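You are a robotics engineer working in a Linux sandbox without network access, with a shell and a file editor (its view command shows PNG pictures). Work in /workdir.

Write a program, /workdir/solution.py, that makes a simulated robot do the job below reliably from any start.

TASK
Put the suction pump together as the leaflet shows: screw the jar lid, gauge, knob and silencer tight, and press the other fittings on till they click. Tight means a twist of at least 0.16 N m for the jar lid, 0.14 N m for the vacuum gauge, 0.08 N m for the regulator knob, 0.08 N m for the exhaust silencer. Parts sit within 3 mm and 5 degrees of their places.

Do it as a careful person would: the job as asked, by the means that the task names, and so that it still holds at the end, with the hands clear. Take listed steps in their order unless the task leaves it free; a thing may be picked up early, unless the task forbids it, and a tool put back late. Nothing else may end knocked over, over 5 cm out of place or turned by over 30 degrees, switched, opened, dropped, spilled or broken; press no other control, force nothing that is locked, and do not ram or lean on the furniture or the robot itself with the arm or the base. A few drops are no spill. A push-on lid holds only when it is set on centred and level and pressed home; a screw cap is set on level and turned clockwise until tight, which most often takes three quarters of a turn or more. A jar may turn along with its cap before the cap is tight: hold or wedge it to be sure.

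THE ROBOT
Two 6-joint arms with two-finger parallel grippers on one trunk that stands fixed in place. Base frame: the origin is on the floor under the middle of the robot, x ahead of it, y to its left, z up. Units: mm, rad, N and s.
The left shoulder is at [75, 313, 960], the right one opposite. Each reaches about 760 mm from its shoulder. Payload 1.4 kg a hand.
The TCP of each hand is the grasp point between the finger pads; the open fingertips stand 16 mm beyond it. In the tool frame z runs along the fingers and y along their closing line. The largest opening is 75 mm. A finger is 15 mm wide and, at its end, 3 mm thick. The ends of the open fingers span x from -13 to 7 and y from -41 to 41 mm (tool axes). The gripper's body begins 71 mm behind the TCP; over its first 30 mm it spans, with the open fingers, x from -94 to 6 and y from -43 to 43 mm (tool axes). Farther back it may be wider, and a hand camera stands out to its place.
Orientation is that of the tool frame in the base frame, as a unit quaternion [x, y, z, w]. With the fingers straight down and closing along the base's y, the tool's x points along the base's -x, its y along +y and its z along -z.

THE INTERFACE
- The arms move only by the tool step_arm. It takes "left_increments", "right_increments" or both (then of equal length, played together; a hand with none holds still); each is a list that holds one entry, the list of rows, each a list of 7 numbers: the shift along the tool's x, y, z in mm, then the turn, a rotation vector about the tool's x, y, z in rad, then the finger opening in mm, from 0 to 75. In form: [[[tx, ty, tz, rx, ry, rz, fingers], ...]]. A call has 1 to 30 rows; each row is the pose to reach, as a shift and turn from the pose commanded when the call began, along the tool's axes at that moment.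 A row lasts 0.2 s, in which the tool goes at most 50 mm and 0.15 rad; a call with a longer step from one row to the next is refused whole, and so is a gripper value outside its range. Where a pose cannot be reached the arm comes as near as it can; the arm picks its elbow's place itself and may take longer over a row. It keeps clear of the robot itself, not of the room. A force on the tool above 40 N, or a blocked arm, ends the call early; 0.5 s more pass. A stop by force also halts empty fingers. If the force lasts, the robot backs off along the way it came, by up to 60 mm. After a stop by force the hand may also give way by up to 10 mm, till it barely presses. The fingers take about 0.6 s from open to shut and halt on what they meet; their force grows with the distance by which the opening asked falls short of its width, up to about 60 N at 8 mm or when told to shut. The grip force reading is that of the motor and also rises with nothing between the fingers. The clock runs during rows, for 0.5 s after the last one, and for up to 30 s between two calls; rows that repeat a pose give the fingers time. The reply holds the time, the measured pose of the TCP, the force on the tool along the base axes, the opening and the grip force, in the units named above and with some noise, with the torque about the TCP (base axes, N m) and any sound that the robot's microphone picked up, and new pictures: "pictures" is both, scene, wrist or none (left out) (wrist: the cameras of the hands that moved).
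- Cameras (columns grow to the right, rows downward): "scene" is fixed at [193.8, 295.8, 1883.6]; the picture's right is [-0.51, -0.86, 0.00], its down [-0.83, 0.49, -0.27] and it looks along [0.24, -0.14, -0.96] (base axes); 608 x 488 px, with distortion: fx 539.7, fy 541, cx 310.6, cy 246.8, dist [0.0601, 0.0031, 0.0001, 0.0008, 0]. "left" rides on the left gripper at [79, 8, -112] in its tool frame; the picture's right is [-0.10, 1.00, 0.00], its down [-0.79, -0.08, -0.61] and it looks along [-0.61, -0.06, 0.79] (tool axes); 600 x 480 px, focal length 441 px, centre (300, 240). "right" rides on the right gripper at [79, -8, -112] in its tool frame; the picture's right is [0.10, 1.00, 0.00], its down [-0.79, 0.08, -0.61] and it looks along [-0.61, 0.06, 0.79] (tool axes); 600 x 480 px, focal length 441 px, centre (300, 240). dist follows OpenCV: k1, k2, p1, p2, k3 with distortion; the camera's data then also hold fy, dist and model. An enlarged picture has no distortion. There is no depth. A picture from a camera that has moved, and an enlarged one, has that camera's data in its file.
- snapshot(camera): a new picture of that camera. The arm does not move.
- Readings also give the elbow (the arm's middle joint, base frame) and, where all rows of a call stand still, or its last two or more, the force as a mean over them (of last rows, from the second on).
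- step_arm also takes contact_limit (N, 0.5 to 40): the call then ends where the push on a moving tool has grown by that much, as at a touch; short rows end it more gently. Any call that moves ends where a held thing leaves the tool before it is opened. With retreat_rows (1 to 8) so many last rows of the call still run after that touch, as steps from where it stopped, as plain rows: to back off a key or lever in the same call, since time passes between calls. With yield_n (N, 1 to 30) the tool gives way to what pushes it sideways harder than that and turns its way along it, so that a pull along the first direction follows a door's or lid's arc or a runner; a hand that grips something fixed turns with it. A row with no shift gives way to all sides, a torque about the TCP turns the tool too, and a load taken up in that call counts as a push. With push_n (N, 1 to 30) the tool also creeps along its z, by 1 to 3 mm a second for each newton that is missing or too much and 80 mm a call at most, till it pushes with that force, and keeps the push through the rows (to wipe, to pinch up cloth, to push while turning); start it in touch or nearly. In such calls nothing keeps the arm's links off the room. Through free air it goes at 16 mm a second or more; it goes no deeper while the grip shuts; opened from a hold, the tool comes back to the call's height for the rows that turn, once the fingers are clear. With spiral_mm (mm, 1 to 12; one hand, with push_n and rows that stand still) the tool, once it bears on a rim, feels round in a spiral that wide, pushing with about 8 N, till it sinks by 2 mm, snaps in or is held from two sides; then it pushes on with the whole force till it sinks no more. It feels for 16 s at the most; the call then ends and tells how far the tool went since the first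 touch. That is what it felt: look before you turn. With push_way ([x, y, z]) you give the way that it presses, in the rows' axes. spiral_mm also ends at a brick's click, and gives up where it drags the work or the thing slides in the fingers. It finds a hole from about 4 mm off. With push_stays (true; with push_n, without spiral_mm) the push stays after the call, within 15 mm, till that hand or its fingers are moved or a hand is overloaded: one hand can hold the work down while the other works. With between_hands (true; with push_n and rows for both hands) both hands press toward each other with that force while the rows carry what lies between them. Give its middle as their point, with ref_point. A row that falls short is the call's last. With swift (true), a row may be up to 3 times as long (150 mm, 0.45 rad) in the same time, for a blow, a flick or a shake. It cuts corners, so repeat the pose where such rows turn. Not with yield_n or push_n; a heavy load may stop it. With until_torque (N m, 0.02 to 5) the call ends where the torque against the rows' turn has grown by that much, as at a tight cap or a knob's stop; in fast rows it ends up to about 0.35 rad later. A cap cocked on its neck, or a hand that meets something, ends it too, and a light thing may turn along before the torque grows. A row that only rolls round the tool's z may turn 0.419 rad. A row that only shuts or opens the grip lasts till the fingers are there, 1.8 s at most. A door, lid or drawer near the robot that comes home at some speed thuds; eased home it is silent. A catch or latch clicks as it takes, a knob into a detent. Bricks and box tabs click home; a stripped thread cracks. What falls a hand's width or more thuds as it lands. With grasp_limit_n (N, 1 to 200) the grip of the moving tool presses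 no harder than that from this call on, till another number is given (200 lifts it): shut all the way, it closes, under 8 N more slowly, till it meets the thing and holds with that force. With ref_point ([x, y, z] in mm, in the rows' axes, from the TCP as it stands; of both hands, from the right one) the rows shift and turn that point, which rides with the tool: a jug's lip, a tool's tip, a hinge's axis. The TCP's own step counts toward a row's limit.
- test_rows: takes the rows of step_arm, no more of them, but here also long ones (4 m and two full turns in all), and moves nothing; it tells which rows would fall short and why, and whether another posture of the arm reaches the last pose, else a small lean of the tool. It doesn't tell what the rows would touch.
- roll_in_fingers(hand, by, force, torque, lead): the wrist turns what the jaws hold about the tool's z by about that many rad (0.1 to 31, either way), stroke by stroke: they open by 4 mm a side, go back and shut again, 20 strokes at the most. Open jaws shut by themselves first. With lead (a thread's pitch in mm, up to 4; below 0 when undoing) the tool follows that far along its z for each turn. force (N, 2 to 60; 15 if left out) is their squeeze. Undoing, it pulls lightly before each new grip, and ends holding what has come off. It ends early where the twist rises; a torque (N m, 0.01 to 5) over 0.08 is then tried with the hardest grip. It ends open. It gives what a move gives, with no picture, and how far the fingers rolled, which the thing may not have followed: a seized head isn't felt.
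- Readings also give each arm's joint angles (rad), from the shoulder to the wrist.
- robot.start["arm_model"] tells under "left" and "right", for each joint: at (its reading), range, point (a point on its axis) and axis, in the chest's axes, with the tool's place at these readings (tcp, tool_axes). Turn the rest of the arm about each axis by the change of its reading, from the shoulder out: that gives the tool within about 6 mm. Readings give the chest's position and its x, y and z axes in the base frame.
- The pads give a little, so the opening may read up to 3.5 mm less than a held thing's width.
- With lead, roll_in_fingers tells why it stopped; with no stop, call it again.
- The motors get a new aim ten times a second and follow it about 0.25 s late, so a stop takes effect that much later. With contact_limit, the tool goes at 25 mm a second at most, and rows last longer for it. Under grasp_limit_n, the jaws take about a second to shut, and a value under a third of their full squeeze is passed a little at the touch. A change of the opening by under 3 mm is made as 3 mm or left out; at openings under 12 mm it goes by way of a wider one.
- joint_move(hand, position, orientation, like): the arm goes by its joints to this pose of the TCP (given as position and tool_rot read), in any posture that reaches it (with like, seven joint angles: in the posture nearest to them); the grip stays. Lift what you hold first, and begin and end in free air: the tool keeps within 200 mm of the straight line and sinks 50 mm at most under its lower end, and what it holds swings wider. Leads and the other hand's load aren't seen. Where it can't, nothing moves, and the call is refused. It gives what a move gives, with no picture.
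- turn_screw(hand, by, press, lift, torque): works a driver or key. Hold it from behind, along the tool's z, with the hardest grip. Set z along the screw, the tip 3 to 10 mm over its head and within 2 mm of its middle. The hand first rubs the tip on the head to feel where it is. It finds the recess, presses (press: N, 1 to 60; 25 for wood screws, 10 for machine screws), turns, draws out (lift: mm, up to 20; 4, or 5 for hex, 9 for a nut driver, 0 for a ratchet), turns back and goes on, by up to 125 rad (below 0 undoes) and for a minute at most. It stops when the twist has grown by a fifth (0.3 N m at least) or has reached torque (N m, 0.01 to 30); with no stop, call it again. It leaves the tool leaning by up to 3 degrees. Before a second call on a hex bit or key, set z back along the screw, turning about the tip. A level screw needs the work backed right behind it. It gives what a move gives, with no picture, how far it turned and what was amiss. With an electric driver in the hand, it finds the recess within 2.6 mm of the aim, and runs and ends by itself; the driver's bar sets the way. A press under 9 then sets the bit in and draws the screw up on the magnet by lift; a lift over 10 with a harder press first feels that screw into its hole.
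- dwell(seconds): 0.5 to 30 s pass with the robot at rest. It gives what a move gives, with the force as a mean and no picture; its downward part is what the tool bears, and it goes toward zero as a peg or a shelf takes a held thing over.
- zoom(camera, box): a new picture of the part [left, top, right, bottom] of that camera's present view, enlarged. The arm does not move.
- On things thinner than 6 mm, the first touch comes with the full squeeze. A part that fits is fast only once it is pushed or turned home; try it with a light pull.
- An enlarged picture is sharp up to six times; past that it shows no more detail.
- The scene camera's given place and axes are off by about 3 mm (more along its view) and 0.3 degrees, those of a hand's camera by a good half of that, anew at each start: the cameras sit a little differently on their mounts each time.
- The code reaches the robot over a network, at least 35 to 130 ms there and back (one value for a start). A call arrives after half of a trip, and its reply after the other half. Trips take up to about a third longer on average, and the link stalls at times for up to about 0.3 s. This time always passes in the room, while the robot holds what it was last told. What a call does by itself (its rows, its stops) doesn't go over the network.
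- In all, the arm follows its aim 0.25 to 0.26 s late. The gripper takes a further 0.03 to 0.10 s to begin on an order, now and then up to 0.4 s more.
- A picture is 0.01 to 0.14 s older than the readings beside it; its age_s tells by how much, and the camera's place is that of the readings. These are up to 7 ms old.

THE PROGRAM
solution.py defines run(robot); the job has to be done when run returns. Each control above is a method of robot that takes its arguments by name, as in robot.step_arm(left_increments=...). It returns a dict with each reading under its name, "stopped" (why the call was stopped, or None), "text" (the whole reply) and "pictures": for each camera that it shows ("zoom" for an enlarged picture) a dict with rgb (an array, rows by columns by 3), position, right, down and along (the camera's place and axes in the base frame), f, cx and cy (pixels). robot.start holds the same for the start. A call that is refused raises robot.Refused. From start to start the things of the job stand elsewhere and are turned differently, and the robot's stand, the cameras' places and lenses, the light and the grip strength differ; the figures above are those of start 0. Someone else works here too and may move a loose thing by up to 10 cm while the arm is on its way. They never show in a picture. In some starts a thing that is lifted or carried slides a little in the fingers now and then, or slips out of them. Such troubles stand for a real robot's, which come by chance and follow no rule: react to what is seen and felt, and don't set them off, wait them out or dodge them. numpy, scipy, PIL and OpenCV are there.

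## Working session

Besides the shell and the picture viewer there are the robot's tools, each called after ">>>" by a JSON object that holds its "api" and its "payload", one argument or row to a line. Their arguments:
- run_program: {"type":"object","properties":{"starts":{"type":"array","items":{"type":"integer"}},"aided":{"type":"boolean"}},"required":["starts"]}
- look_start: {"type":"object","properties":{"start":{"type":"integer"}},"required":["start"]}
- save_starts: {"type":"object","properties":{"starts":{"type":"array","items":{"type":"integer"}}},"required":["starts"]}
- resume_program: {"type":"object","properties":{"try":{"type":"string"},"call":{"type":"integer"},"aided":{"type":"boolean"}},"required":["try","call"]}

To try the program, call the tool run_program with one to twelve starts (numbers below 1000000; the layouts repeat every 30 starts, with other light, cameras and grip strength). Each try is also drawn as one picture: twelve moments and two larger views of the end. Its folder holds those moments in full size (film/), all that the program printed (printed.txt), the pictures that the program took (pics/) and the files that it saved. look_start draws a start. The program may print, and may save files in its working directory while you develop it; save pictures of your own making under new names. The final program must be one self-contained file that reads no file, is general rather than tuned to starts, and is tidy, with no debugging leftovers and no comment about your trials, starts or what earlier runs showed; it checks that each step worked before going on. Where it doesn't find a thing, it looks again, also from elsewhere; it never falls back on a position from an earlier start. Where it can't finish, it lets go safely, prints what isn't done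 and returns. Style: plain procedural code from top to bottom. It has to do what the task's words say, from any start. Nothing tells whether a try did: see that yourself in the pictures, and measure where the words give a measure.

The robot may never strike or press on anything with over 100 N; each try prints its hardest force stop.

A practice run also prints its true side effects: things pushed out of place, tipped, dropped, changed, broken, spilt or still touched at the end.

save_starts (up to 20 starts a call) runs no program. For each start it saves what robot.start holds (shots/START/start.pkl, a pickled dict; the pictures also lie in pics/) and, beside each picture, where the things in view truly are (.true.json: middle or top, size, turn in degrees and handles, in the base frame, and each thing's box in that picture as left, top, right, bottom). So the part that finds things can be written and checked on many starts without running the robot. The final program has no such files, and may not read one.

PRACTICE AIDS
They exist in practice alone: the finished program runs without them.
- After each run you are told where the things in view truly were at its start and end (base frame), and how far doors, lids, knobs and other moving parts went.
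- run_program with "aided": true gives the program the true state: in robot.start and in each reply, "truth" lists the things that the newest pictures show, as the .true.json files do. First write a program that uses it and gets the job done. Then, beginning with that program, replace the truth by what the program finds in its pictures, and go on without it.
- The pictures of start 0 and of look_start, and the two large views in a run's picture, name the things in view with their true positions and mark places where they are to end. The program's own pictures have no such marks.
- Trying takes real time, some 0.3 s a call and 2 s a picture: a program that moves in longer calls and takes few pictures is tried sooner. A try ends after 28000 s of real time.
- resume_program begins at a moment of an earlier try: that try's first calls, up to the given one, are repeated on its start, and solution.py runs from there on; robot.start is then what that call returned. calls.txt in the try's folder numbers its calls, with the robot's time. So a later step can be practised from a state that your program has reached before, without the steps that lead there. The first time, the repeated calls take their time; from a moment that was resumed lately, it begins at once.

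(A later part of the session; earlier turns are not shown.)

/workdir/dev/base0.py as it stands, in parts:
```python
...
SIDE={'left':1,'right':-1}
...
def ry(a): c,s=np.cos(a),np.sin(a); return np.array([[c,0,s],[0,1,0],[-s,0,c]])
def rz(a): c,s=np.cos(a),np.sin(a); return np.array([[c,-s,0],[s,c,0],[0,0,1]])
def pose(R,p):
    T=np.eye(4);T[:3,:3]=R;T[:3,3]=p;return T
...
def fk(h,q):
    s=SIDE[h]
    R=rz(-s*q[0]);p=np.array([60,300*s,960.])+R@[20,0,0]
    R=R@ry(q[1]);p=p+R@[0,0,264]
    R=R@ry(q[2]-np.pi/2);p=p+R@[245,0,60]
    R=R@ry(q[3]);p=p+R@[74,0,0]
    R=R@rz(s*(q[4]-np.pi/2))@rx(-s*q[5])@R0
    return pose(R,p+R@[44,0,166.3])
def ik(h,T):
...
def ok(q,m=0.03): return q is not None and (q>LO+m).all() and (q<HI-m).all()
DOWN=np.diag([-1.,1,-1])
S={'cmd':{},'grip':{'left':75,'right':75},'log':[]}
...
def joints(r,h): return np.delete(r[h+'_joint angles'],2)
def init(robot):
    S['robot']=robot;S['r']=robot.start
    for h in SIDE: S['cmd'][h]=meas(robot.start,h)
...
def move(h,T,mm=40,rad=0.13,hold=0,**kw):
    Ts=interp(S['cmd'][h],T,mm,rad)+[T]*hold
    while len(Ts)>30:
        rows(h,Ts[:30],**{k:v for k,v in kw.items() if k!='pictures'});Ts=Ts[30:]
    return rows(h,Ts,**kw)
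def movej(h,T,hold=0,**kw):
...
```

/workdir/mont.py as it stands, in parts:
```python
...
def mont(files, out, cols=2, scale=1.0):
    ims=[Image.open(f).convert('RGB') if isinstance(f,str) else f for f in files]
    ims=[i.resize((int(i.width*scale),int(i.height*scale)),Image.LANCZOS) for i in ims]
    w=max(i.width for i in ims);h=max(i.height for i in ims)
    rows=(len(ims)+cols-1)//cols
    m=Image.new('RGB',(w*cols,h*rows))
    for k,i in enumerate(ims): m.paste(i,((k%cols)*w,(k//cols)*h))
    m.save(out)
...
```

```bash
cd /workdir && cat dev/mesh0.py && cat dev/rect.py mont.py && cat dev/fit3.py
```

```text
import sys
exec(open('/workdir/src/a_geom.py').read())
np.set_printoptions(precision=3,suppress=True,linewidth=200)
def loft(rings, colours):
    rings=np.array(rings,float);m,n=rings.shape[:2]
    nxt=np.roll(rings,-1,1)
    quads=np.stack([rings[:-1],nxt[:-1],nxt[1:],rings[1:]],2).reshape(-1,4,3)
    normals=unit(np.cross(quads[:,2]-quads[:,0],quads[:,3]-quads[:,1]))
    colour=np.repeat(colours,n)
    idx=np.arange((m-1)*n).reshape(m-1,n)
    a=np.vstack([rings[1:-1].reshape(-1,3),rings[:-1].reshape(-1,3)])
    b=np.vstack([nxt[1:-1].reshape(-1,3),rings[1:].reshape(-1,3)])
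    faces=np.vstack([np.c_[idx[1:].ravel(),idx[:-1].ravel()],np.c_[np.roll(idx,1,1).ravel(),idx.ravel()]])
    sharp=((normals[faces[:,0]]*normals[faces[:,1]]).sum(1)<0.9)|(colour[faces[:,0]]!=colour[faces[:,1]])
    return dict(quads=quads,normals=normals,colour=colour,a=a,b=b,faces=faces,sharp=sharp)
def lathe(prof,col,at=(0,0,0),n=32):
    t=np.arange(n)*2*np.pi/n;k=1+(np.pi/n)**2/3
    return loft([np.c_[k*r*np.cos(t),k*r*np.sin(t),np.full(n,z)]+at for r,z in prof],[col]*(len(prof)-1))
def slab(hx,hy,rad,prof,col,at=(0,0,0)):
    k=6 if rad else 1
    t=(np.arange(4)[:,None]*np.pi/2+np.linspace(0,np.pi/2,k)).ravel()
    sg=np.repeat([[1,1],[-1,1],[-1,-1],[1,-1]],k,0)
    rings=[]
    for inset,z in prof:
        if inset is None: xy=np.zeros((4*k,2))
        else:
            r=max(rad-inset,0) if rad else 0;xy=sg*[hx-inset-r,hy-inset-r]+r*np.c_[np.cos(t),np.sin(t)]
        rings.append(np.c_[xy,np.full(4*k,z)]+at)
    return loft(rings,[col]*(len(prof)-1))
def join(ls):
    off=np.cumsum([0]+[len(l['quads']) for l in ls])
    s={k:np.concatenate([l[k]+(o if k=='faces' else 0) if k=='faces' else l[k] for l,o in zip(ls,off)]) for k in ls[0]}
    s['groups']=list(zip(off[:-1],off[1:]));return s
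def cast(solids,rays):
    depth=np.full(len(rays),1e9);col=np.full(len(rays),-1);nz=np.ones(len(rays))
    for s,T in solids:
        Q=apply(T,s['quads']);N=s['normals']@T[:3,:3].T;off=(N*Q[:,0]).sum(1)
        for i,j in s['groups']:
            q=Q[i:j];z=q[...,2]
            if z.max()<5: continue
            sel=np.arange(len(rays))
            if z.min()>5:
                uv=(q[...,:2]/z[...,None]).reshape(-1,2)
                sel=np.flatnonzero(((rays[:,:2]>=uv.min(0))&(rays[:,:2]<=uv.max(0))).all(1))
            f=i+np.flatnonzero(off[i:j]<0)
            if not len(sel) or not len(f): continue
            E=np.cross(Q[f],np.roll(Q[f],-1,1))
            r=rays[sel];ins=r@E[:,0].T<=1e-9
            for k in (1,2,3): ins&=r@E[:,k].T<=1e-9
            ri,fi=np.nonzero(ins);fi=f[fi];ri=sel[ri]
            d=off[fi]/(N[fi]*rays[ri]).sum(1)
            o=np.argsort(-d);o=o[(d[o]>0)&(d[o]<depth[ri[o]])]
            depth[ri[o]]=d[o];col[ri[o]]=s['colour'][fi[o]];nz[ri[o]]=s['normals'][fi[o],2]
    return depth,col,nz
def outline(view,s,T,solids,spacing=4):
    eye=inverse(T)[:3,3]
    front=((eye-s['quads'][:,0])*s['normals']).sum(1)>0
    f0,f1=front[s['faces']].T
    e=np.flatnonzero((f0!=f1)|(f0&f1&s['sharp']))
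    a,b=apply(T,s['a'][e]),apply(T,s['b'][e])
    ok=(a[:,2]>20)&(b[:,2]>20);e,a,b=e[ok],a[ok],b[ok]
    d=(b[:,:2]/b[:,2:]-a[:,:2]/a[:,2:])*view['f'];L=np.linalg.norm(d,axis=1)+1e-9
    cum=np.cumsum(L);at=np.arange(spacing/2,cum[-1],spacing);k=np.searchsorted(cum,at);t=1-(cum[k]-at)/L[k]
    P=a[k]+(b[k]-a[k])*t[:,None];tan=d[k]/L[k,None];e=e[k]
    nrm=np.c_[-tan[:,1],tan[:,0]]*np.where(f0[e],1,-1)[:,None]
    uv=P[:,:2]/P[:,2:]*view['f']+view['c']
    h,w=view['rgb'].shape[:2]
    ok=(uv[:,0]>4)&(uv[:,1]>4)&(uv[:,0]<w-5)&(uv[:,1]<h-5)
    e,t,P,nrm,uv=e[ok],t[ok],P[ok],nrm[ok],uv[ok]
    rays=P/P[:,2:];rays[:,:2]+=nrm*1e-5
    depth,col,nz=cast(solids,rays)
    ok=depth>P[:,2]-0.5
    if 'mask' in view: ok&=~view['mask'][uv[:,1].astype(int),uv[:,0].astype(int)]
    cin=s['colour'][np.where(f0[e],s['faces'][e,0],s['faces'][e,1])]
    ok&=(cin!=col)|(np.abs(nz-s['normals'][np.where(f0[e],s['faces'][e,0],s['faces'][e,1]),2])>0.5)
    return dict(e=e[ok],t=t[ok],P=P[ok],n=nrm[ok],uv=uv[ok],cin=cin[ok],cout=col[ok])
def mkview(p):
    R=np.c_[p['right'],p['down'],p['along']];U,_,V=np.linalg.svd(R)
    return dict(rgb=p['rgb'],T=pose(U@V,p['position']),f=p['f'],c=np.array([p['cx'],p['cy']])-0.5,log=np.log(cv2.GaussianBlur(p['rgb'].astype(np.float32),(0,0),0.7)+8),lin=cv2.GaussianBlur(p['rgb'].astype(np.float32),(0,0),0.6))
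def profiles(view,o,L):
    d=np.arange(-L,L+1);tan=np.c_[o['n'][:,1],-o['n'][:,0]]
    acc=0
    for k in (-1.3,0,1.3):
        g=(o['uv'][:,None]+k*tan[:,None]+o['n'][:,None]*d[None,:,None]).astype(np.float32)
        acc=acc+cv2.remap(view['lin'],g[...,0],g[...,1],cv2.INTER_LINEAR,borderMode=cv2.BORDER_REPLICATE)/3
    g=np.linalg.norm(acc[:,2:]-acc[:,:-2],axis=2)
    pk=(g[:,1:-1]>=g[:,:-2])&(g[:,1:-1]>g[:,2:])
    den=g[:,:-2]+g[:,2:]-2*g[:,1:-1]
    sub=np.where(pk,(g[:,:-2]-g[:,2:])/(2*den-1e-9),0)
    gg=g[:,1:-1]/(acc[:,2:-2].mean(2)+15)
    return d[2:-2]+sub,pk*gg**2/(gg**2+0.15**2)*(gg>0.05)
def draw(view,os,scale=2,gain=1.6):
    im=cv2.resize(np.clip(255*(view['rgb']/255*gain)**0.8,0,255).astype(np.uint8),None,fx=scale,fy=scale,interpolation=cv2.INTER_CUBIC)
    for o in os:
        for u in (o['uv']+0.5)*scale: im[int(u[1]),int(u[0])]=(255,0,0) ; im[int(u[1]),int(u[0])-1]=(255,0,0)
    return im
PP=dict(bz=20,br=14,bc=2,x0=-39,bx0=-135,bx1=135,by=75,b0=0,x1=134,hy=74,r=13,top=103,tc=3,h1x=3,h2x=87,hyy=59.5,hr=9.5,hh=16,hm=8.7,hi=5.7,hc=2.5,fx=-5,fy=0,fr=11,fh=12,fm=8.5,fi=5.7,fc=2.5,
 kx=38,ky=-50,kr=4,kh=11,gx=102,gy=-42,gr=6.3,gh=11,ex=108,ey=24,er=5.3,eh=11,px=-88,py=0,po=32.5,pz=55,pm=1,pi=4,pc=2.5,sx=-112,sy=54,sr=16,sz=45,sm=15,si=12.3,sc=2.5)
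def pump(p):
    g=type('o',(),p)
    def sock(r,m,i,c,h,at,col): return lathe([(i,0),(r,0),(r,h),(m,h),(i,h-c),(i,0),(r,0)],col,at)
    def stud(r,h,x,y): return lathe([(0,0),(r,0),(r,h-1.5),(r-1.5,h),(0,h)],3,(x,y,g.top))
    return join([slab((g.bx1-g.bx0)/2,g.by,g.br,[(None,g.b0),(0,g.b0),(0,g.bz-g.bc),(g.bc,g.bz),(None,g.bz)],0,((g.bx0+g.bx1)/2,0,0)),
      slab((g.x1-g.x0)/2,g.hy,g.r,[(None,g.bz),(0,g.bz),(0,g.top-g.tc),(g.tc,g.top),(None,g.top)],1,((g.x0+g.x1)/2,0,0)),
      sock(g.hr,g.hm,g.hi,g.hc,g.hh,(g.h1x,g.hyy,g.top),0),sock(g.hr,g.hm,g.hi,g.hc,g.hh,(g.h2x,g.hyy,g.top),0),
      sock(g.fr,g.fm,g.fi,g.fc,g.fh,(g.fx,g.fy,g.top),2),sock(g.sr,g.sm,g.si,g.sc,g.sz-g.bz,(g.sx,g.sy,g.bz),0),
      stud(g.kr,g.kh,g.kx,g.ky),stud(g.gr,g.gh,g.gx,g.gy),stud(g.er,g.eh,g.ex,g.ey),
      slab(g.po,g.po,0,[(0,g.bz),(0,g.pz),(g.pm,g.pz),(g.pi,g.pz-g.pc),(g.pi,g.bz)],0,(g.px,g.py,0))])
def jac(view,o):
    P=o['P'];g=np.c_[o['n'],-(o['n']*P[:,:2]).sum(1)/P[:,2]]*view['f']/P[:,2:]
    return g
def soft(d,w,pred,sig):
    k=w*np.exp(-0.5*((d-pred[:,None])/sig)**2);s=k.sum(1)+1e-9
    return (k*d).sum(1)/s,s/(s+0.15)
def fit(view,s,T,sigs=(12,8,5,3,2,1.2,0.8)):
    for sig in sigs:
        o=outline(view,s,T,[(s,T)])
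        d,w=profiles(view,o,int(2.5*sig+4));g=jac(view,o)
        J=np.c_[g,np.cross(o['P']-T[:3,3],g)];x=np.zeros(6)
        for it in range(8):
            m,W=soft(d,w,J@x,sig)
            x=np.linalg.solve(J.T@(J*W[:,None])+np.diag([.3,.3,.3,3000,3000,3000])*sig**2,J.T@(W*m))
        T=nudged(T,x)
    return T,o,W,m-J@x
def fitdims(make,P,data,sigs=(3,2,1.5,1,1,0.7,0.7),fixed=(),lam=3):
    """data: list of [view,T]; each has a free pose"""
    keys=[k for k in P if k not in fixed]
    for sig in sigs:
        s=make(P);ds=[]
        for k in keys:
            s2=make({**P,k:P[k]+0.01});ds.append(((s2['a']-s['a'])/0.01,(s2['b']-s['b'])/0.01))
        DA=np.stack([d[0] for d in ds],1);DB=np.stack([d[1] for d in ds],1)
        obs=[]
        for v,T in data:
            o=outline(v,s,T,[(s,T)],3);sg=sig*v.get('scale',1);d,w=profiles(v,o,int(2.5*sg+4));g=jac(v,o)
            D=DA[o['e']]*(1-o['t'])[:,None,None]+DB[o['e']]*o['t'][:,None,None]
            obs.append((d,w,np.c_[g,np.cross(o['P']-T[:3,3],g)],np.einsum('nkj,nj->nk',D,g@T[:3,:3]),sg))
        y=np.zeros(len(keys));xs=np.zeros((len(data),6))
        for it in range(8):
            H=np.eye(len(keys))*lam*sig**2;b=np.zeros(len(keys));st=[];rs=[]
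            for (d,w,J,K,sg),x in zip(obs,xs):
                m,W=soft(d,w,J@x+K@y,sg);rs.append((W*(m-J@x-K@y)**2).sum()/W.sum())
                A=np.linalg.inv(J.T@(J*W[:,None])+np.diag([.1,.1,.1,1000,1000,1000]));B=J.T@(K*W[:,None]);c=J.T@(W*m)
                H+=K.T@(K*W[:,None])-B.T@A@B;b+=K.T@(W*m)-B.T@A@c;st.append((A,B,c))
            y=np.linalg.solve(H,b);xs=[A@(c-B@y) for A,B,c in st]
        for k,dy in zip(keys,y): P[k]+=dy
        for dd,x in zip(data,xs): dd[1]=nudged(dd[1],x)
    print('rms',np.sqrt(np.mean(rs)),' '.join(f'{k}={P[k]:.2f}' for k in keys))
import pickle,numpy as np,cv2,sys
from PIL import Image
def proj(c,P):
    d=P-c['position'];z=d@c['along'];return np.stack([c['cx']+c['f']*(d@c['right'])/z,c['cy']+c['f']*(d@c['down'])/z],-1)
def rect(c,o,ex,ey,xr,yr,s=6,gain=1.8,step=10):
    xs=np.arange(xr[0]*s,xr[1]*s)/s;ys=np.arange(yr[1]*s,yr[0]*s,-1)/s
    P=np.array(o)+xs[None,:,None]*np.array(ex)+ys[:,None,None]*np.array(ey)
    uv=proj(c,P).astype(np.float32)-0.5
    im=cv2.remap(c['rgb'],uv[...,0],uv[...,1],cv2.INTER_CUBIC)
    im=np.clip(255*(im/255.*gain)**0.8,0,255).astype(np.uint8)
    g=im.copy()
    for x in range(int(np.ceil(xr[0]/step)*step),int(xr[1]),step):
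        X=int((x-xr[0])*s);cv2.line(g,(X,0),(X,im.shape[0]),(255,255,0),1)
    for y in range(int(np.ceil(yr[0]/step)*step),int(yr[1]),step):
        Y=int((yr[1]-y)*s);cv2.line(g,(0,Y),(im.shape[1],Y),(255,255,0),1)
    im=cv2.addWeighted(im,0.75,g,0.25,0)
    for x in range(int(np.ceil(xr[0]/step)*step),int(xr[1]),step): cv2.putText(im,str(x),(int((x-xr[0])*s)+1,10),0,0.33,(255,0,0))
    for y in range(int(np.ceil(yr[0]/step)*step),int(yr[1]),step): cv2.putText(im,str(y),(0,int((yr[1]-y)*s)-1),0,0.33,(255,0,0))
    return im
def side(z,name,s=6):
    t,c=z[name];o=np.array(t['centre']);o[2]=t['foot_top_z'][0]
    d=o-c['position'];el=np.degrees(np.arctan2(-d[2],np.hypot(*d[:2])));d[2]=0;d/=np.linalg.norm(d);ex=np.cross(d,[0,0,1])
    w=np.hypot(*t['size'][:2])/2+6
    im=rect(c,o,ex,[0,0,1],(-w,w),(-15,t['size'][2]+15),s)
    print(name,t['size'],'yaw',t['yaw'],'el',round(el,1))
    return im
def hcat(ims):
    h=max(i.shape[0] for i in ims)
    return np.hstack([np.pad(i,((h-i.shape[0],0),(0,4),(0,0))) for i in ims])
def vcat(ims):
    h=max(i.shape[1] for i in ims)
    return np.vstack([np.pad(i,((0,4),(0,h-i.shape[1]),(0,0))) for i in ims])
import sys
from PIL import Image
def mont(files, out, cols=2, scale=1.0):
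    ims=[Image.open(f).convert('RGB') if isinstance(f,str) else f for f in files]
    ims=[i.resize((int(i.width*scale),int(i.height*scale)),Image.LANCZOS) for i in ims]
    w=max(i.width for i in ims);h=max(i.height for i in ims)
    rows=(len(ims)+cols-1)//cols
    m=Image.new('RGB',(w*cols,h*rows))
    for k,i in enumerate(ims): m.paste(i,((k%cols)*w,(k//cols)*h))
    m.save(out)
if __name__=='__main__':
    mont(sys.argv[4:],sys.argv[1],int(sys.argv[2]),float(sys.argv[3]))
exec(open('/workdir/dev/mesh0.py').read())
import pickle
from scipy.optimize import least_squares
PP,out=pickle.load(open('dev/fit2.pkl','rb'))
s=pump(PP)
W=pose(rot_z(np.radians(84)),(529,104,740))
for hand in HANDS:
  D=[]
  for l,v,T in out:
    h=l['h'];r=l['r']
    if h!=hand: continue
    M=pose(Rotation.from_quat(r[h+'_tool_rot']).as_matrix(),r[h+'_position'])
    T,o,w,res=fit(v,s,T,(.7,.7));g=jac(v,o);J=np.c_[g,np.cross(o['P']-T[:3,3],g)]
    D.append([inverse(M)@v['T'],v['T'],T,np.linalg.cholesky(J.T@(J*w[:,None])/w.sum()).T,joints_for(h,l['cmd'])])
  mount=pose(Rotation.from_matrix([d[0][:3,:3] for d in D]).mean().as_matrix(),np.mean([d[0][:3,3] for d in D],0))
  print(hand,mount[:3,3],mount[:3,:3].T.round(5).ravel().tolist(),np.std([d[0][:3,3] for d in D],0))
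  def grav(q):
    T,P,A=chain(hand,q);cs=[(P[1]+P[2])/2,(P[2]+P[3])/2,(P[3]+P[4])/2,P[4]+T[:3,2]*60];ms=[1.2,0.85,0.45,0.9];t=np.zeros(6)
    for j in range(1,6):
        for k in range(4):
            if k+1>=j or k==3: t[j]+=A[j]@np.cross(cs[k]-P[j],[0,0,-9.81e-3*ms[k]])
    return t
  def pred(x,d):
    q=joints_for(hand,d[1]@inverse(mount));lag=np.clip((d[4]-q)/[.007,.025,.022,.015,.018,.015],-1,1)
    T=forward(hand,q+x[:6]+x[18:24]*grav(q)+x[24:30]*lag+x[30:36]*(q-[.5,.5,1.2,1,1.57,0]))
    B=pose(None,shoulder(hand));T=nudged(B,x[6:12])@inverse(B)@T
    return inverse(T@nudged(mount,x[12:18]))@W
  base=[.05]*6+[.5,.5,.5,.001,.001,.005]+[2]*3+[.004]*3+[1e-6]*18
  for name,ch in [('offs',{}),('base',{6:[5]*3+[.03]*3}),('grav',{18:[.01]*6}),('lag',{24:[.01]*6}),('scale',{30:[.02]*6}),('grav+lag',{18:[.01]*12}),('grav+lag+base',{18:[.01]*12,6:[5]*3+[.03]*3}),('all',{18:[.01]*18,6:[5]*3+[.03]*3})]:
    sg=np.array(base)
    for k,vv in ch.items(): sg[k:k+len(vv)]=vv
    f=lambda y: np.r_[np.concatenate([d[3]@difference(pred(y*sg,d),d[2]) for d in D])/0.15,y]
    r=least_squares(f,np.zeros(36));x=r.x*sg
    print(name,'rms px',np.sqrt((r.fun[:-36]**2).sum()/len(D))*.15,'off',(x[:6]*1e3).round(),'base',(x[6:12]*[1,1,1,1e3,1e3,1e3]).round(1),'cam',(x[12:18]*[1,1,1,1e3,1e3,1e3]).round(1),(x[18:]*1e3).round(1)[sg[18:]>1e-5])
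```

```bash
cd /workdir && rm dev/fit1.pkl dev/fit2.pkl; df -h . | tail -1; du -sh runs shots; cat > /tmp/m.py <<'E'
import pickle,sys
sys.path.insert(0,'/workdir')
from mont import mont
from PIL import Image
for st in sys.argv[1:]:
    truth,out=pickle.load(open(f'/workdir/runs/009_start{st}/z.pkl','rb'))
    ims=[Image.fromarray(r['pictures'][h]['rgb']) for h,T,r in out]
    mont([ims[i] for i in (0,1,2,3,4,5,9,10,11,12,14,17)],f'/workdir/v/s{st}.png',3,1.0)
    for k,t in truth.items(): print(k,t['centre'],t['size'],t['yaw'],t.get('tilt'),t['foot_top_z'])
E
python /tmp/m.py 1
```

```text
/dev/vda        252G  1.9G   80G   3% /
493M	runs
73M	shots
pump unit [488.0, 46.0, 799.0] [270.0, 150.0, 119.0] 144.0 0 [740.0, 859.0]
collection jar [596.0, 397.0, 794.0] [56.0, 56.0, 100.0] -113.0 0 [744.0, 844.0]
float cage [581.0, 309.0, 768.0] [48.0, 48.0, 48.0] 79.0 0 [744.0, 792.0]
jar gasket [498.0, 350.0, 756.0] [48.0, 48.0, 5.0] -90.0 0 [754.0, 759.0]
wand holster [687.0, 375.0, 783.0] [24.0, 24.0, 85.0] 67.0 0 [740.0, 825.0]
suction wand [615.0, -339.0, 813.0] [15.0, 15.0, 138.0] -84.0 0 [744.0, 882.0]
jar lid [493.0, 430.0, 764.0] [58.0, 58.0, 40.0] -90.0 0 [744.0, 784.0]
patient elbow [402.0, 290.0, 757.0] [14.0, 27.0, 26.0] -90.0 0 [744.0, 770.0]
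bacteria filter [465.0, -260.0, 767.0] [44.0, 44.0, 46.0] 140.0 0 [744.0, 790.0]
link pipe [404.0, -248.0, 768.0] [100.0, 18.0, 48.0] -84.0 0 [744.0, 792.0]
vacuum gauge [554.0, -253.0, 759.0] [44.0, 44.0, 30.0] 28.0 0 [744.0, 774.0]
regulator knob [538.0, -370.0, 758.0] [28.0, 28.0, 28.0] 169.0 0 [744.0, 772.0]
exhaust silencer [453.0, -324.0, 756.0] [25.0, 25.0, 40.0] 158.0 90 [742.0, 771.0]
carrying handle [639.0, -173.0, 775.0] [102.0, 18.0, 65.0] -7.0 3 [740.0, 811.0]
fittings tray [506.0, -266.0, 762.0] [260.0, 300.0, 44.0] -84.0 0 [740.0, 784.0]
jar tray [503.0, 350.0, 752.0] [260.0, 300.0, 24.0] -90.0 0 [740.0, 764.0]
float ball [498.0, 265.0, 753.0] [16.0, 16.0, 16.0] -90.0 0 [745.0, 761.0]
```

View /workdir/v/s1.png

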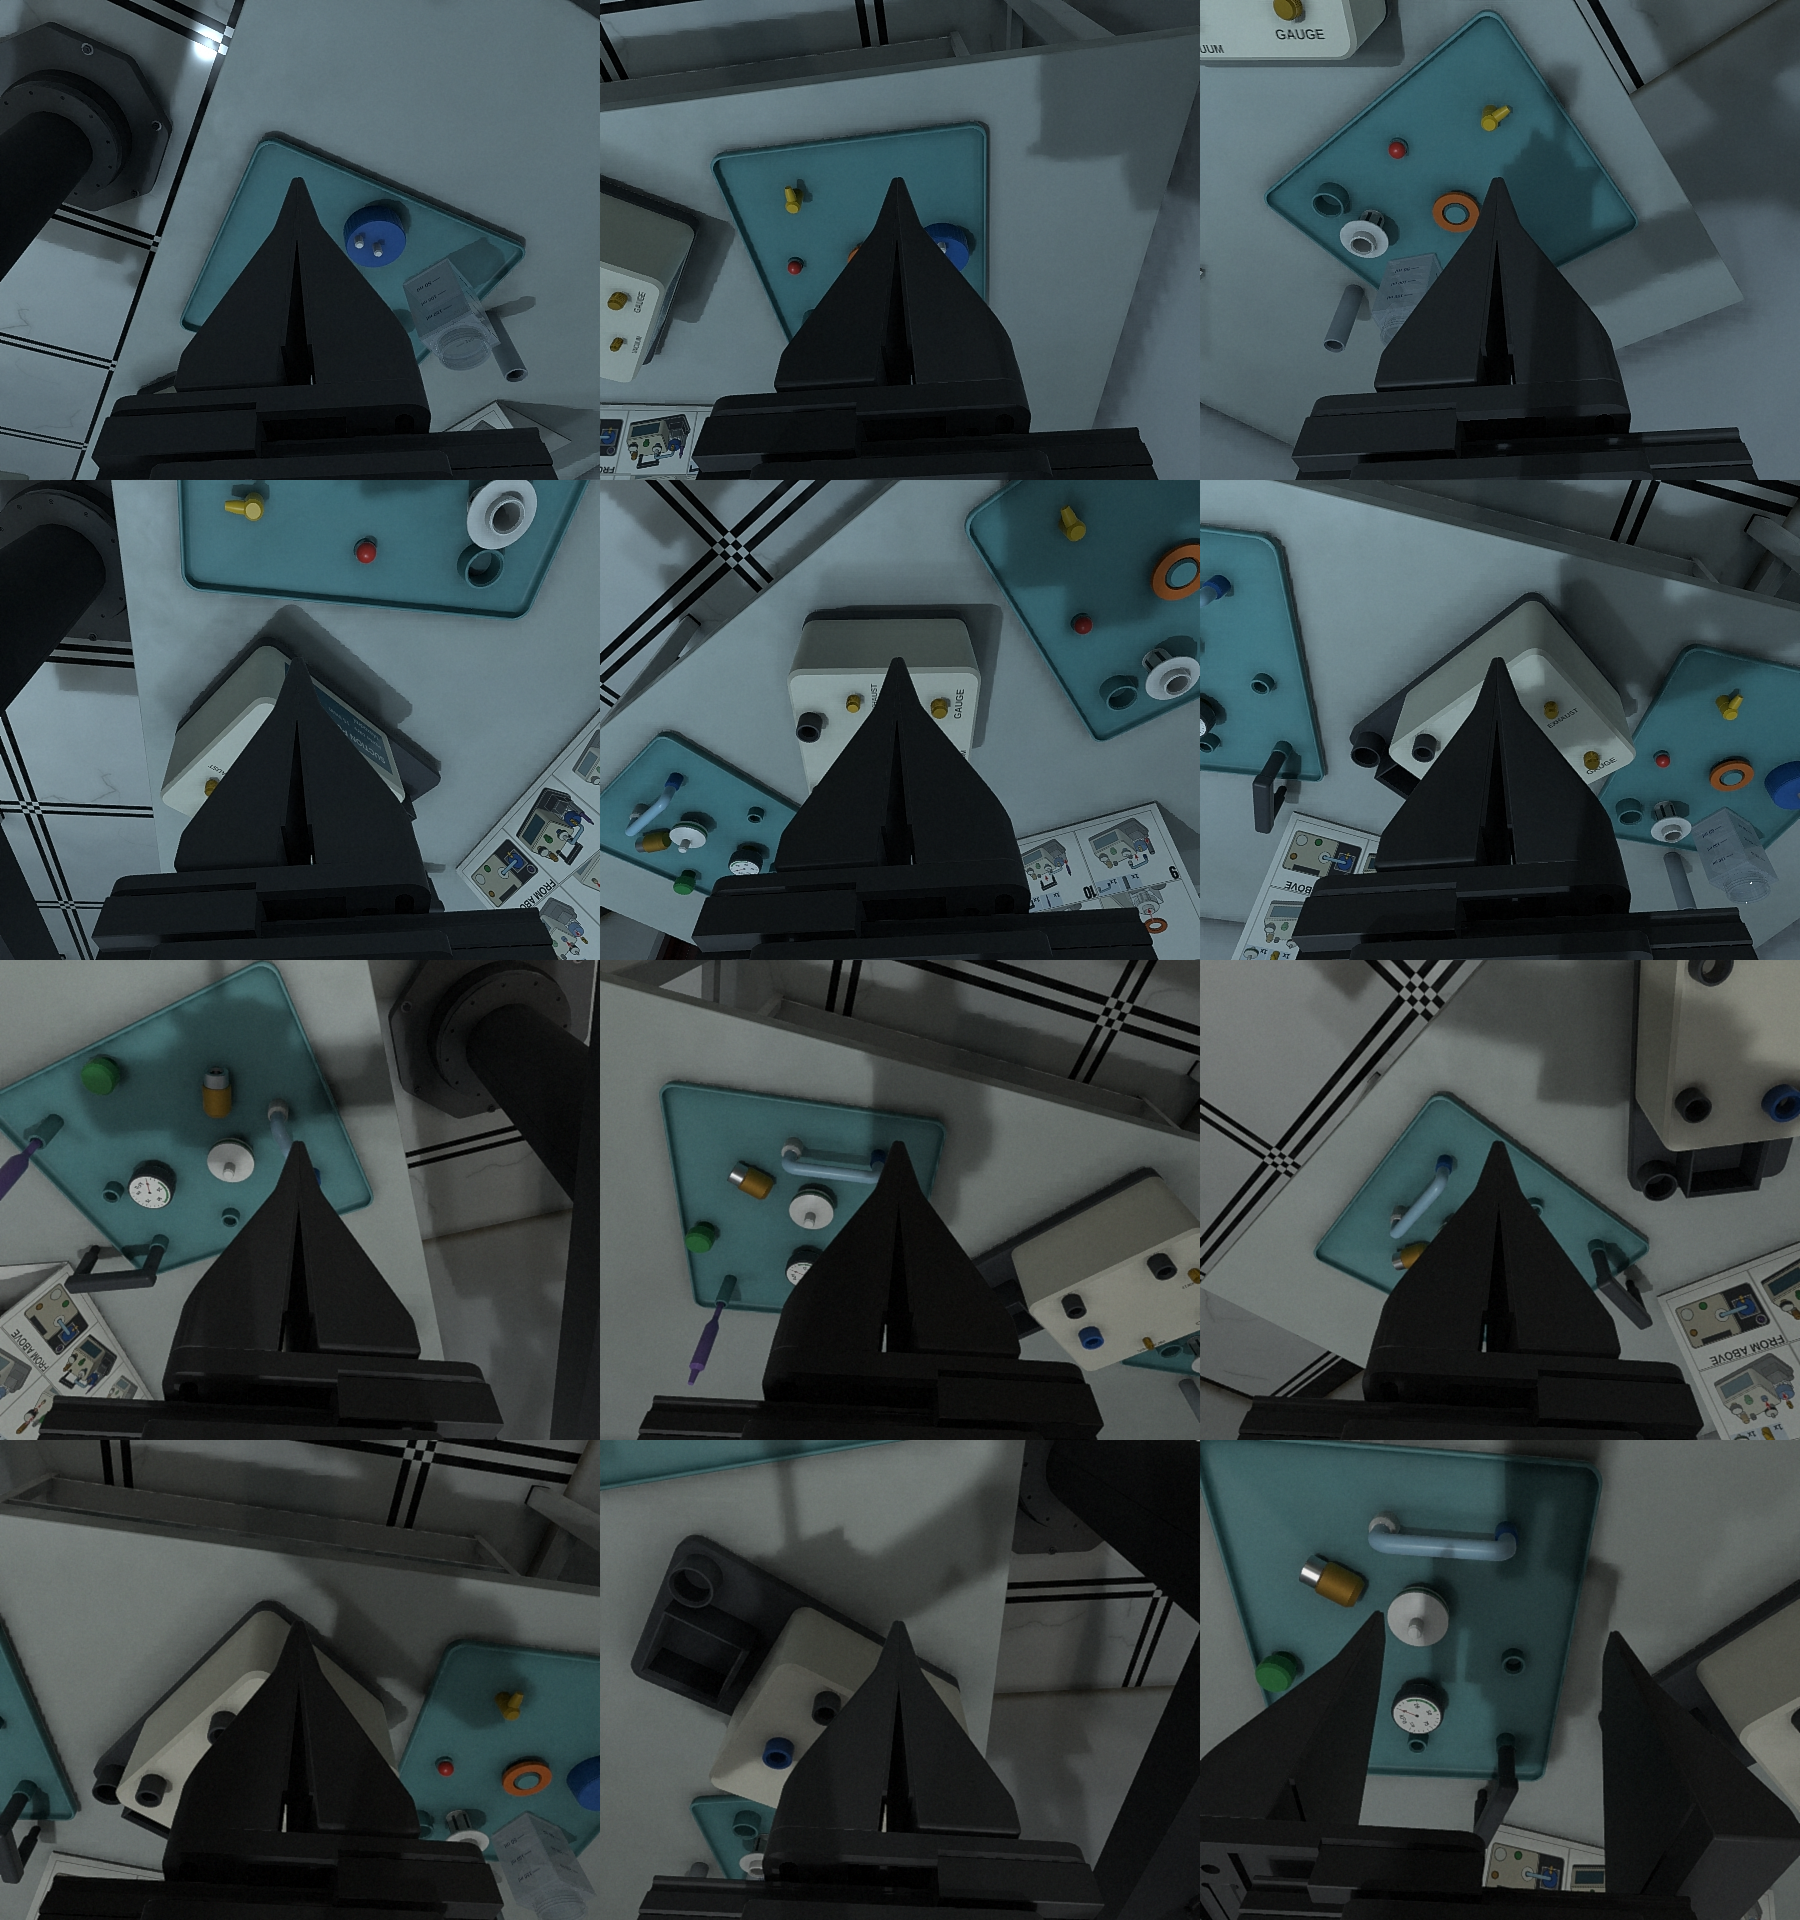

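```bash
cd /workdir && cat > /tmp/m.py <<'E'
import pickle,sys
sys.path.insert(0,'/workdir')
from mont import mont
from PIL import Image
ims=[]
for st in (1,2,3,4,5,7,8,9,11,13,15,18):
    truth,out=pickle.load(open(f'/workdir/runs/009_start{st}/z.pkl','rb'))
    h,T,r=out[8]
    ims.append(Image.fromarray(r['pictures'][h]['rgb']))
mont(ims,'/workdir/v/a.png',4,0.75)
print({k:(v if k!='rgb' else 0) for k,v in r['pictures'][h].items()}); print(r['text'][:900])
E
rm -f v/*.png; python /tmp/m.py
```

```text
{'position': array([ 295.8,  388.9, 1070.2]), 'right': array([0.0856, 0.9963, 0.0099]), 'down': array([ 0.7811, -0.0733,  0.6201]), 'along': array([ 0.6185, -0.0454, -0.7844]), 'f': 441.0, 'cx': 300.0, 'cy': 240.0, 'age_s': 0.046, 'rgb': 0}
t: 22.6
left_position: [375.2, 382.3, 958.0]
left_tool_rot: [-0.005, 1.0, 0.004, 0.005]
left_wrist_force: [-1.4, 0.5, 0.6]
left_mean force: [-0.52, -0.09, 0.99]
left_moment: [0.01, 0.03, 0.02]
left_opening: 75.1
left_grip_force: 0.0
left_joint angles: [-0.223, 0.363, 0.0, 1.48, 1.286, 1.576, -0.213]
left_elbow: [171.0, 325.1, 1207.1]
right_position: [203.0, -425.1, 998.9]
right_tool_rot: [0.34, 0.941, -0.003, 0.003]
right_wrist_force: [0.8, -2.3, 1.1]
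right_mean force: [1.34, -1.72, 1.33]
right_moment: [-0.04, -0.02, 0.03]
right_opening: 75.1
right_grip_force: 0.0
right_joint angles: [-0.712, -0.15, 0.0, 1.888, 1.396, 1.574, -0.019]
right_elbow: [44.9, -287.0, 1221.1]
left joints allow a turn about the tool's z of: [1.92, -2.269]
chest position: [0.1, -0.1, 960.0]
chest axes: [[1.0, 0.0, 0.0], [0.0, 1.0, 0.0], [0.0, 0.0, 1.0]]
```

View /workdir/v/a.png

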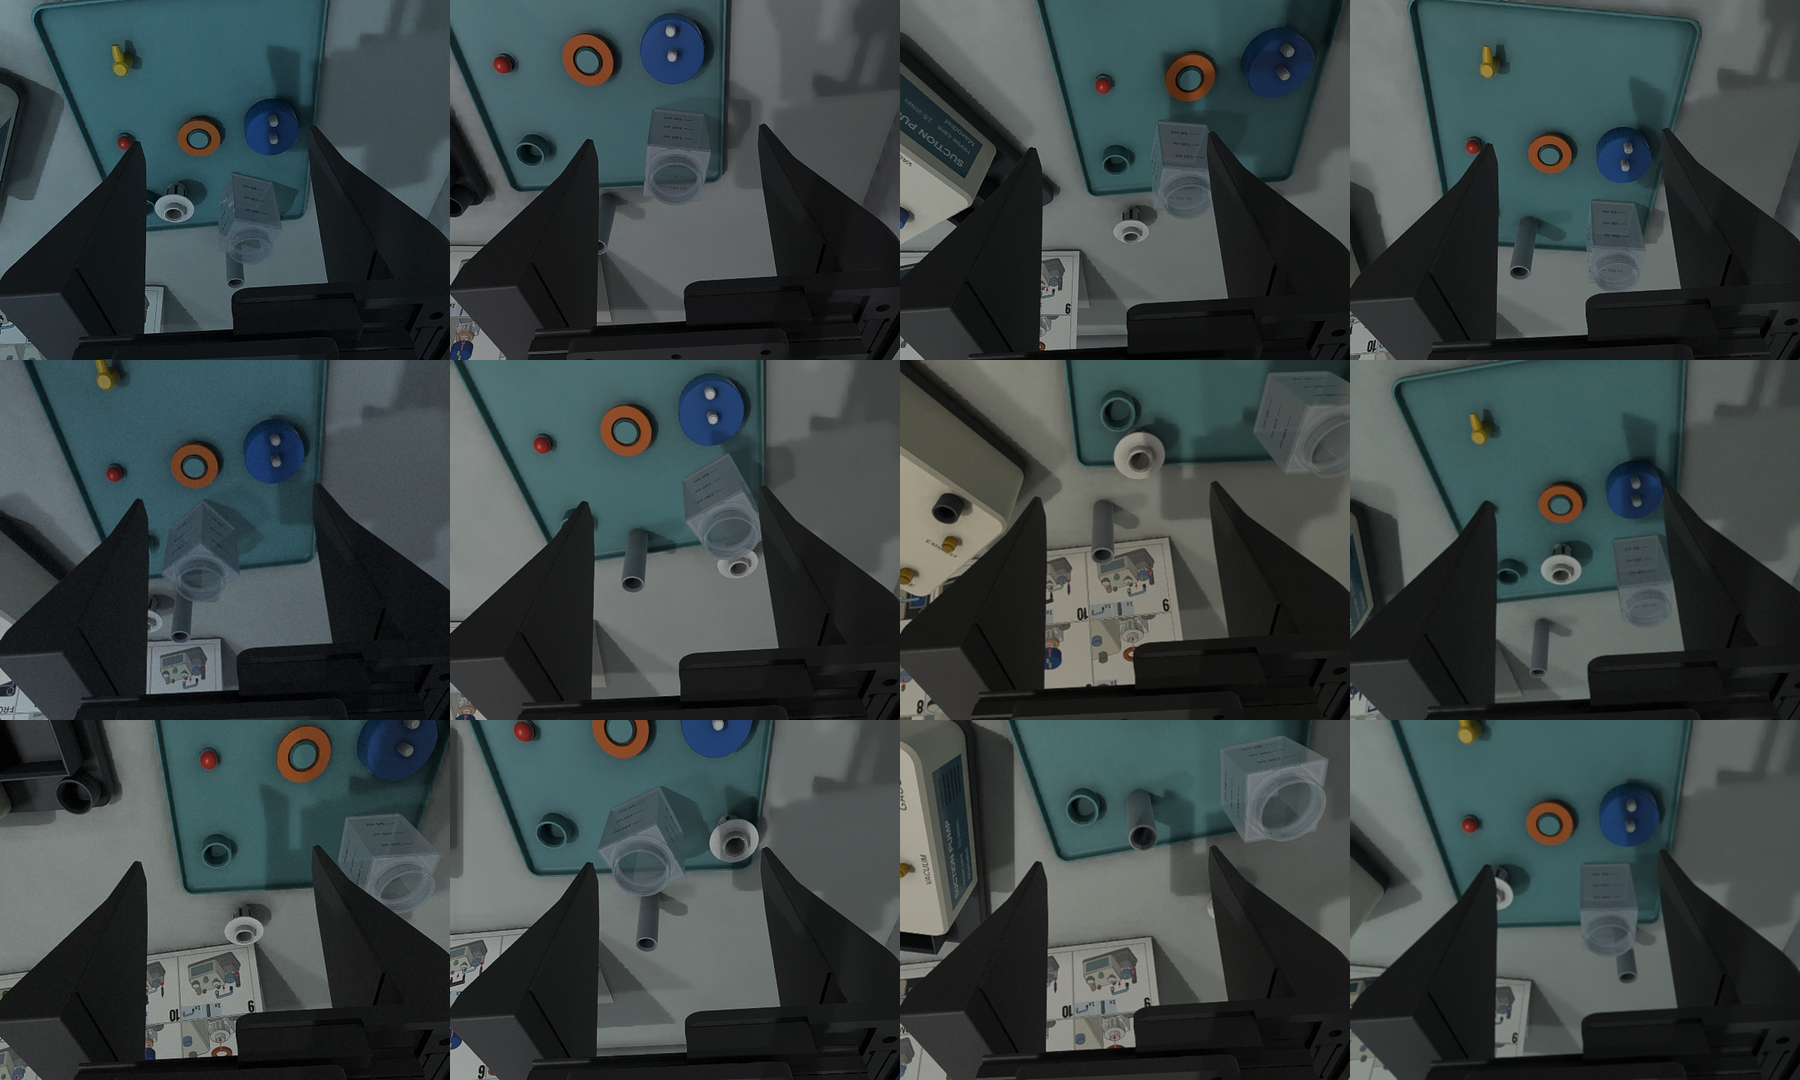

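```bash
cd /workdir && cat > solution.py <<'E'
import sys; sys.path.insert(0,'/workdir/dev')
from base0 import *
def jm(h,T):
    r=S['robot'].joint_move(hand=h,position=T[:3,3].tolist(),orientation=Ro.from_matrix(T[:3,:3]).as_quat().tolist(),like=np.insert(ik(h,T),2,0).tolist())
    S['cmd'][h]=T;return r
def extra(r): return [l for l in r['text'].split('\n') if not l.startswith(('left_','right_','chest','truth')) and 'joints allow' not in l]
def run(robot):
    init(robot)
    rng=np.random.default_rng(0)
    park={h:pose(rz(SIDE[h]*0.7)@DOWN,[200,SIDE[h]*420,1000]) for h in SIDE}
    for h in SIDE:
        r=jm(h,park[h]);print(extra(r),joints(r,h)-ik(h,park[h]))
    log=[]
    for h in SIDE:
        n=0
        while n<9:
            a=SIDE[h]*rng.uniform(-.9,.3);d=rng.uniform(280,650);t=rng.uniform(0,1.0)
            T=pose(rz(a+rng.uniform(-.7,.7))@ry(-t)@DOWN,[60+d*np.cos(a),300*SIDE[h]+d*np.sin(a),rng.uniform(960,1000)])
            q=ik(h,T)
            if not ok(q,.1) or q[2]<.6 or T[0,3]>600: continue
            n+=1
            r=movej(h,T);log.append((h,q.copy(),joints(r,h),r[h+'_wrist_force'],r[h+'_moment']))
            s=rng.choice([-1,1],6)
            steps=[.05,-.05]+([-.05,-.052,-.054,-.056,-.06,-.068] if n<3 else [])
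            for k in steps:
                r=movej(h,fk(h,q+s*k));log.append((h,q+s*k,joints(r,h),r[h+'_wrist_force'],r[h+'_moment']))
        movej(h,park[h])
    pickle.dump(log,open('log.pkl','wb'))
    P=np.array([380,0,1020.])
    A=pose(rz(-1.2)@ry(-.85)@DOWN,P);B=pose(rz(1.2)@ry(-.85)@DOWN@rz(1.0),P)
    back=lambda T,d:pose(T[:3,:3],T[:3,3]-d*T[:3,2])
    movej('left',A,grip=20);movej('right',back(B,150),grip=40)
    D=[[0,0,d,0,0,0,40] for d in range(10,170,10)]
    print(robot.test_rows(right_increments=[D])['text'])
    for d in (100,70,50,35,25):
        r=move('right',back(B,d),mm=10,pictures='both');print(d,extra(r),np.array(r['right_position'])-back(B,d)[:3,3],r['left_position'])
    move('right',back(B,150))
    for h in SIDE: movej(h,park[h])
E
```

```text
(no output)
```

>>> {"api": "run_program", "payload": {
  "starts": [0,2]
}}

```text
start 0: the program ran to its end; ended at 115 s after 93 calls; force stops 0; side effects: none; picture: runs/010_start0/film.png
truly, at the start (base frame, mm): pump unit middle [487.0, 197.0, 799.0], turned 84.0 degrees; collection jar middle [541.0, 573.0, 794.0], turned -91.0 degrees; float cage middle [619.0, 381.0, 764.0], turned 95.0 degrees; float ball middle [444.0, 409.0, 753.0], turned -91.0 degrees; jar gasket middle [445.0, 494.0, 756.0], turned -91.0 degrees; wand holster middle [625.0, 528.0, 783.0], turned -80.0 degrees; suction wand middle [534.0, -198.0, 813.0], turned -91.0 degrees; jar lid middle [441.0, 574.0, 764.0], turned -91.0 degrees; patient elbow middle [348.0, 435.0, 757.0], turned -91.0 degrees; bacteria filter middle [440.0, -27.0, 768.0], turned -91.0 degrees; link pipe middle [335.0, -83.0, 768.0], turned -90.0 degrees; vacuum gauge middle [431.0, -126.0, 759.0], turned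 -71.0 degrees; regulator knob middle [408.0, -216.0, 758.0], turned 30.0 degrees; exhaust silencer middle [373.0, -70.0, 756.0], turned -84.0 degrees; carrying handle middle [570.0, -99.0, 775.0], turned 161.0 degrees; jar tray middle [450.0, 494.0, 752.0], turned -91.0 degrees
truly, at the end (base frame, mm): pump unit middle [487.0, 197.0, 799.0], turned 84.0 degrees; collection jar middle [541.0, 573.0, 794.0], turned -91.0 degrees; float cage middle [619.0, 381.0, 764.0], turned 95.0 degrees; float ball middle [444.0, 409.0, 753.0], turned -91.0 degrees; jar gasket middle [445.0, 494.0, 756.0], turned -91.0 degrees; wand holster middle [625.0, 528.0, 783.0], turned -80.0 degrees; suction wand middle [534.0, -198.0, 813.0], turned -91.0 degrees; jar lid middle [441.0, 574.0, 764.0], turned -91.0 degrees; patient elbow middle [348.0, 435.0, 757.0], turned -91.0 degrees; bacteria filter middle [440.0, -27.0, 768.0], turned -91.0 degrees; link pipe middle [335.0, -83.0, 768.0], turned -90.0 degrees; vacuum gauge middle [431.0, -126.0, 759.0], turned -71.0 degrees; regulator knob middle [408.0, -216.0, 758.0], turned 30.0 degrees; exhaust silencer middle [373.0, -70.0, 756.0], turned -84.0 degrees; carrying handle middle [570.0, -99.0, 775.0], turned 161.0 degrees; jar tray middle [450.0, 494.0, 752.0], turned -91.0 degrees
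['t: 1.0'] [-0.002  0.005 -0.02  -0.002  0.007 -0.073]
['t: 2.0'] [ 0.005 -0.005 -0.016 -0.002  0.002 -0.059]
every row is in reach
100 ['t: 103.0'] [-3.877 -2.178  7.702] [374.3, 7.5, 1017.1]
70 ['t: 104.4'] [-2.544 -2.384  8.801] [374.3, 7.5, 1017.1]
50 ['t: 105.6'] [-2.288 -2.389  9.201] [374.3, 7.5, 1017.1]
35 ['t: 106.6'] [-1.872 -3.692  9.801] [374.3, 7.5, 1017.1]
25 ['t: 107.6'] [-2.194 -4.594 12.2  ] [375.4, 8.4, 1016.0]

start 2: the program ran to its end; ended at 117 s after 93 calls; force stops 0; side effects: none; picture: runs/010_start2/film.png
truly, at the start (base frame, mm): pump unit middle [493.0, -3.0, 799.0], turned -87.0 degrees; collection jar middle [477.0, 376.0, 794.0], turned -99.0 degrees; float cage middle [591.0, 189.0, 764.0], turned 2.0 degrees; float ball middle [393.0, 211.0, 753.0], turned -89.0 degrees; jar gasket middle [391.0, 296.0, 756.0], turned -89.0 degrees; wand holster middle [572.0, 285.0, 783.0], turned 10.0 degrees; suction wand middle [486.0, -383.0, 813.0], turned -92.0 degrees; jar lid middle [384.0, 376.0, 764.0], turned -89.0 degrees; patient elbow middle [296.0, 234.0, 757.0], turned -89.0 degrees; bacteria filter middle [509.0, -324.0, 763.0], turned 48.0 degrees; link pipe middle [302.0, -277.0, 752.0], turned 170.0 degrees; vacuum gauge middle [394.0, -295.0, 759.0], turned -92.0 degrees; regulator knob middle [434.0, -369.0, 758.0], turned 99.0 degrees; exhaust silencer middle [379.0, -237.0, 757.0], turned 94.0 degrees; carrying handle middle [453.0, -278.0, 752.0], turned -86.0 degrees; jar tray middle [396.0, 297.0, 752.0], turned -89.0 degrees
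truly, at the end (base frame, mm): pump unit middle [493.0, -3.0, 799.0], turned -87.0 degrees; collection jar middle [477.0, 376.0, 794.0], turned -99.0 degrees; float ball middle [393.0, 211.0, 753.0], turned -89.0 degrees; jar gasket middle [391.0, 296.0, 756.0], turned -89.0 degrees; wand holster middle [572.0, 285.0, 783.0], turned 10.0 degrees; suction wand middle [486.0, -383.0, 813.0], turned -92.0 degrees; jar lid middle [384.0, 376.0, 764.0], turned -89.0 degrees; patient elbow middle [296.0, 234.0, 757.0], turned -89.0 degrees; bacteria filter middle [509.0, -324.0, 763.0], turned 48.0 degrees; link pipe middle [302.0, -277.0, 752.0], turned 170.0 degrees; vacuum gauge middle [394.0, -295.0, 759.0], turned -92.0 degrees; regulator knob middle [434.0, -369.0, 758.0], turned 99.0 degrees; exhaust silencer middle [379.0, -237.0, 757.0], turned 94.0 degrees; carrying handle middle [453.0, -278.0, 752.0], turned -86.0 degrees; jar tray middle [396.0, 297.0, 752.0], turned -89.0 degrees; fittings tray middle [389.0, -295.0, 762.0], turned -92.0 degrees
['t: 1.0'] [ 0.005  0.003 -0.02   0.001  0.014 -0.038]
['t: 2.3'] [ 0.005  0.009 -0.015  0.024 -0.002  0.012]
every row is in reach
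100 ['t: 104.4'] [-3.877 -2.078  9.302] [374.0, 5.2, 1017.0]
70 ['t: 105.8'] [-2.744 -2.084  9.201] [374.0, 5.2, 1017.0]
50 ['t: 107.1'] [-2.488 -2.789  9.601] [374.0, 5.2, 1017.0]
35 ['t: 108.1'] [-0.172 -7.492 11.901] [376.1, 8.4, 1015.1]
25 ['t: 109.1'] [  0.706 -10.694  12.6  ] [377.6, 11.9, 1013.1]
```

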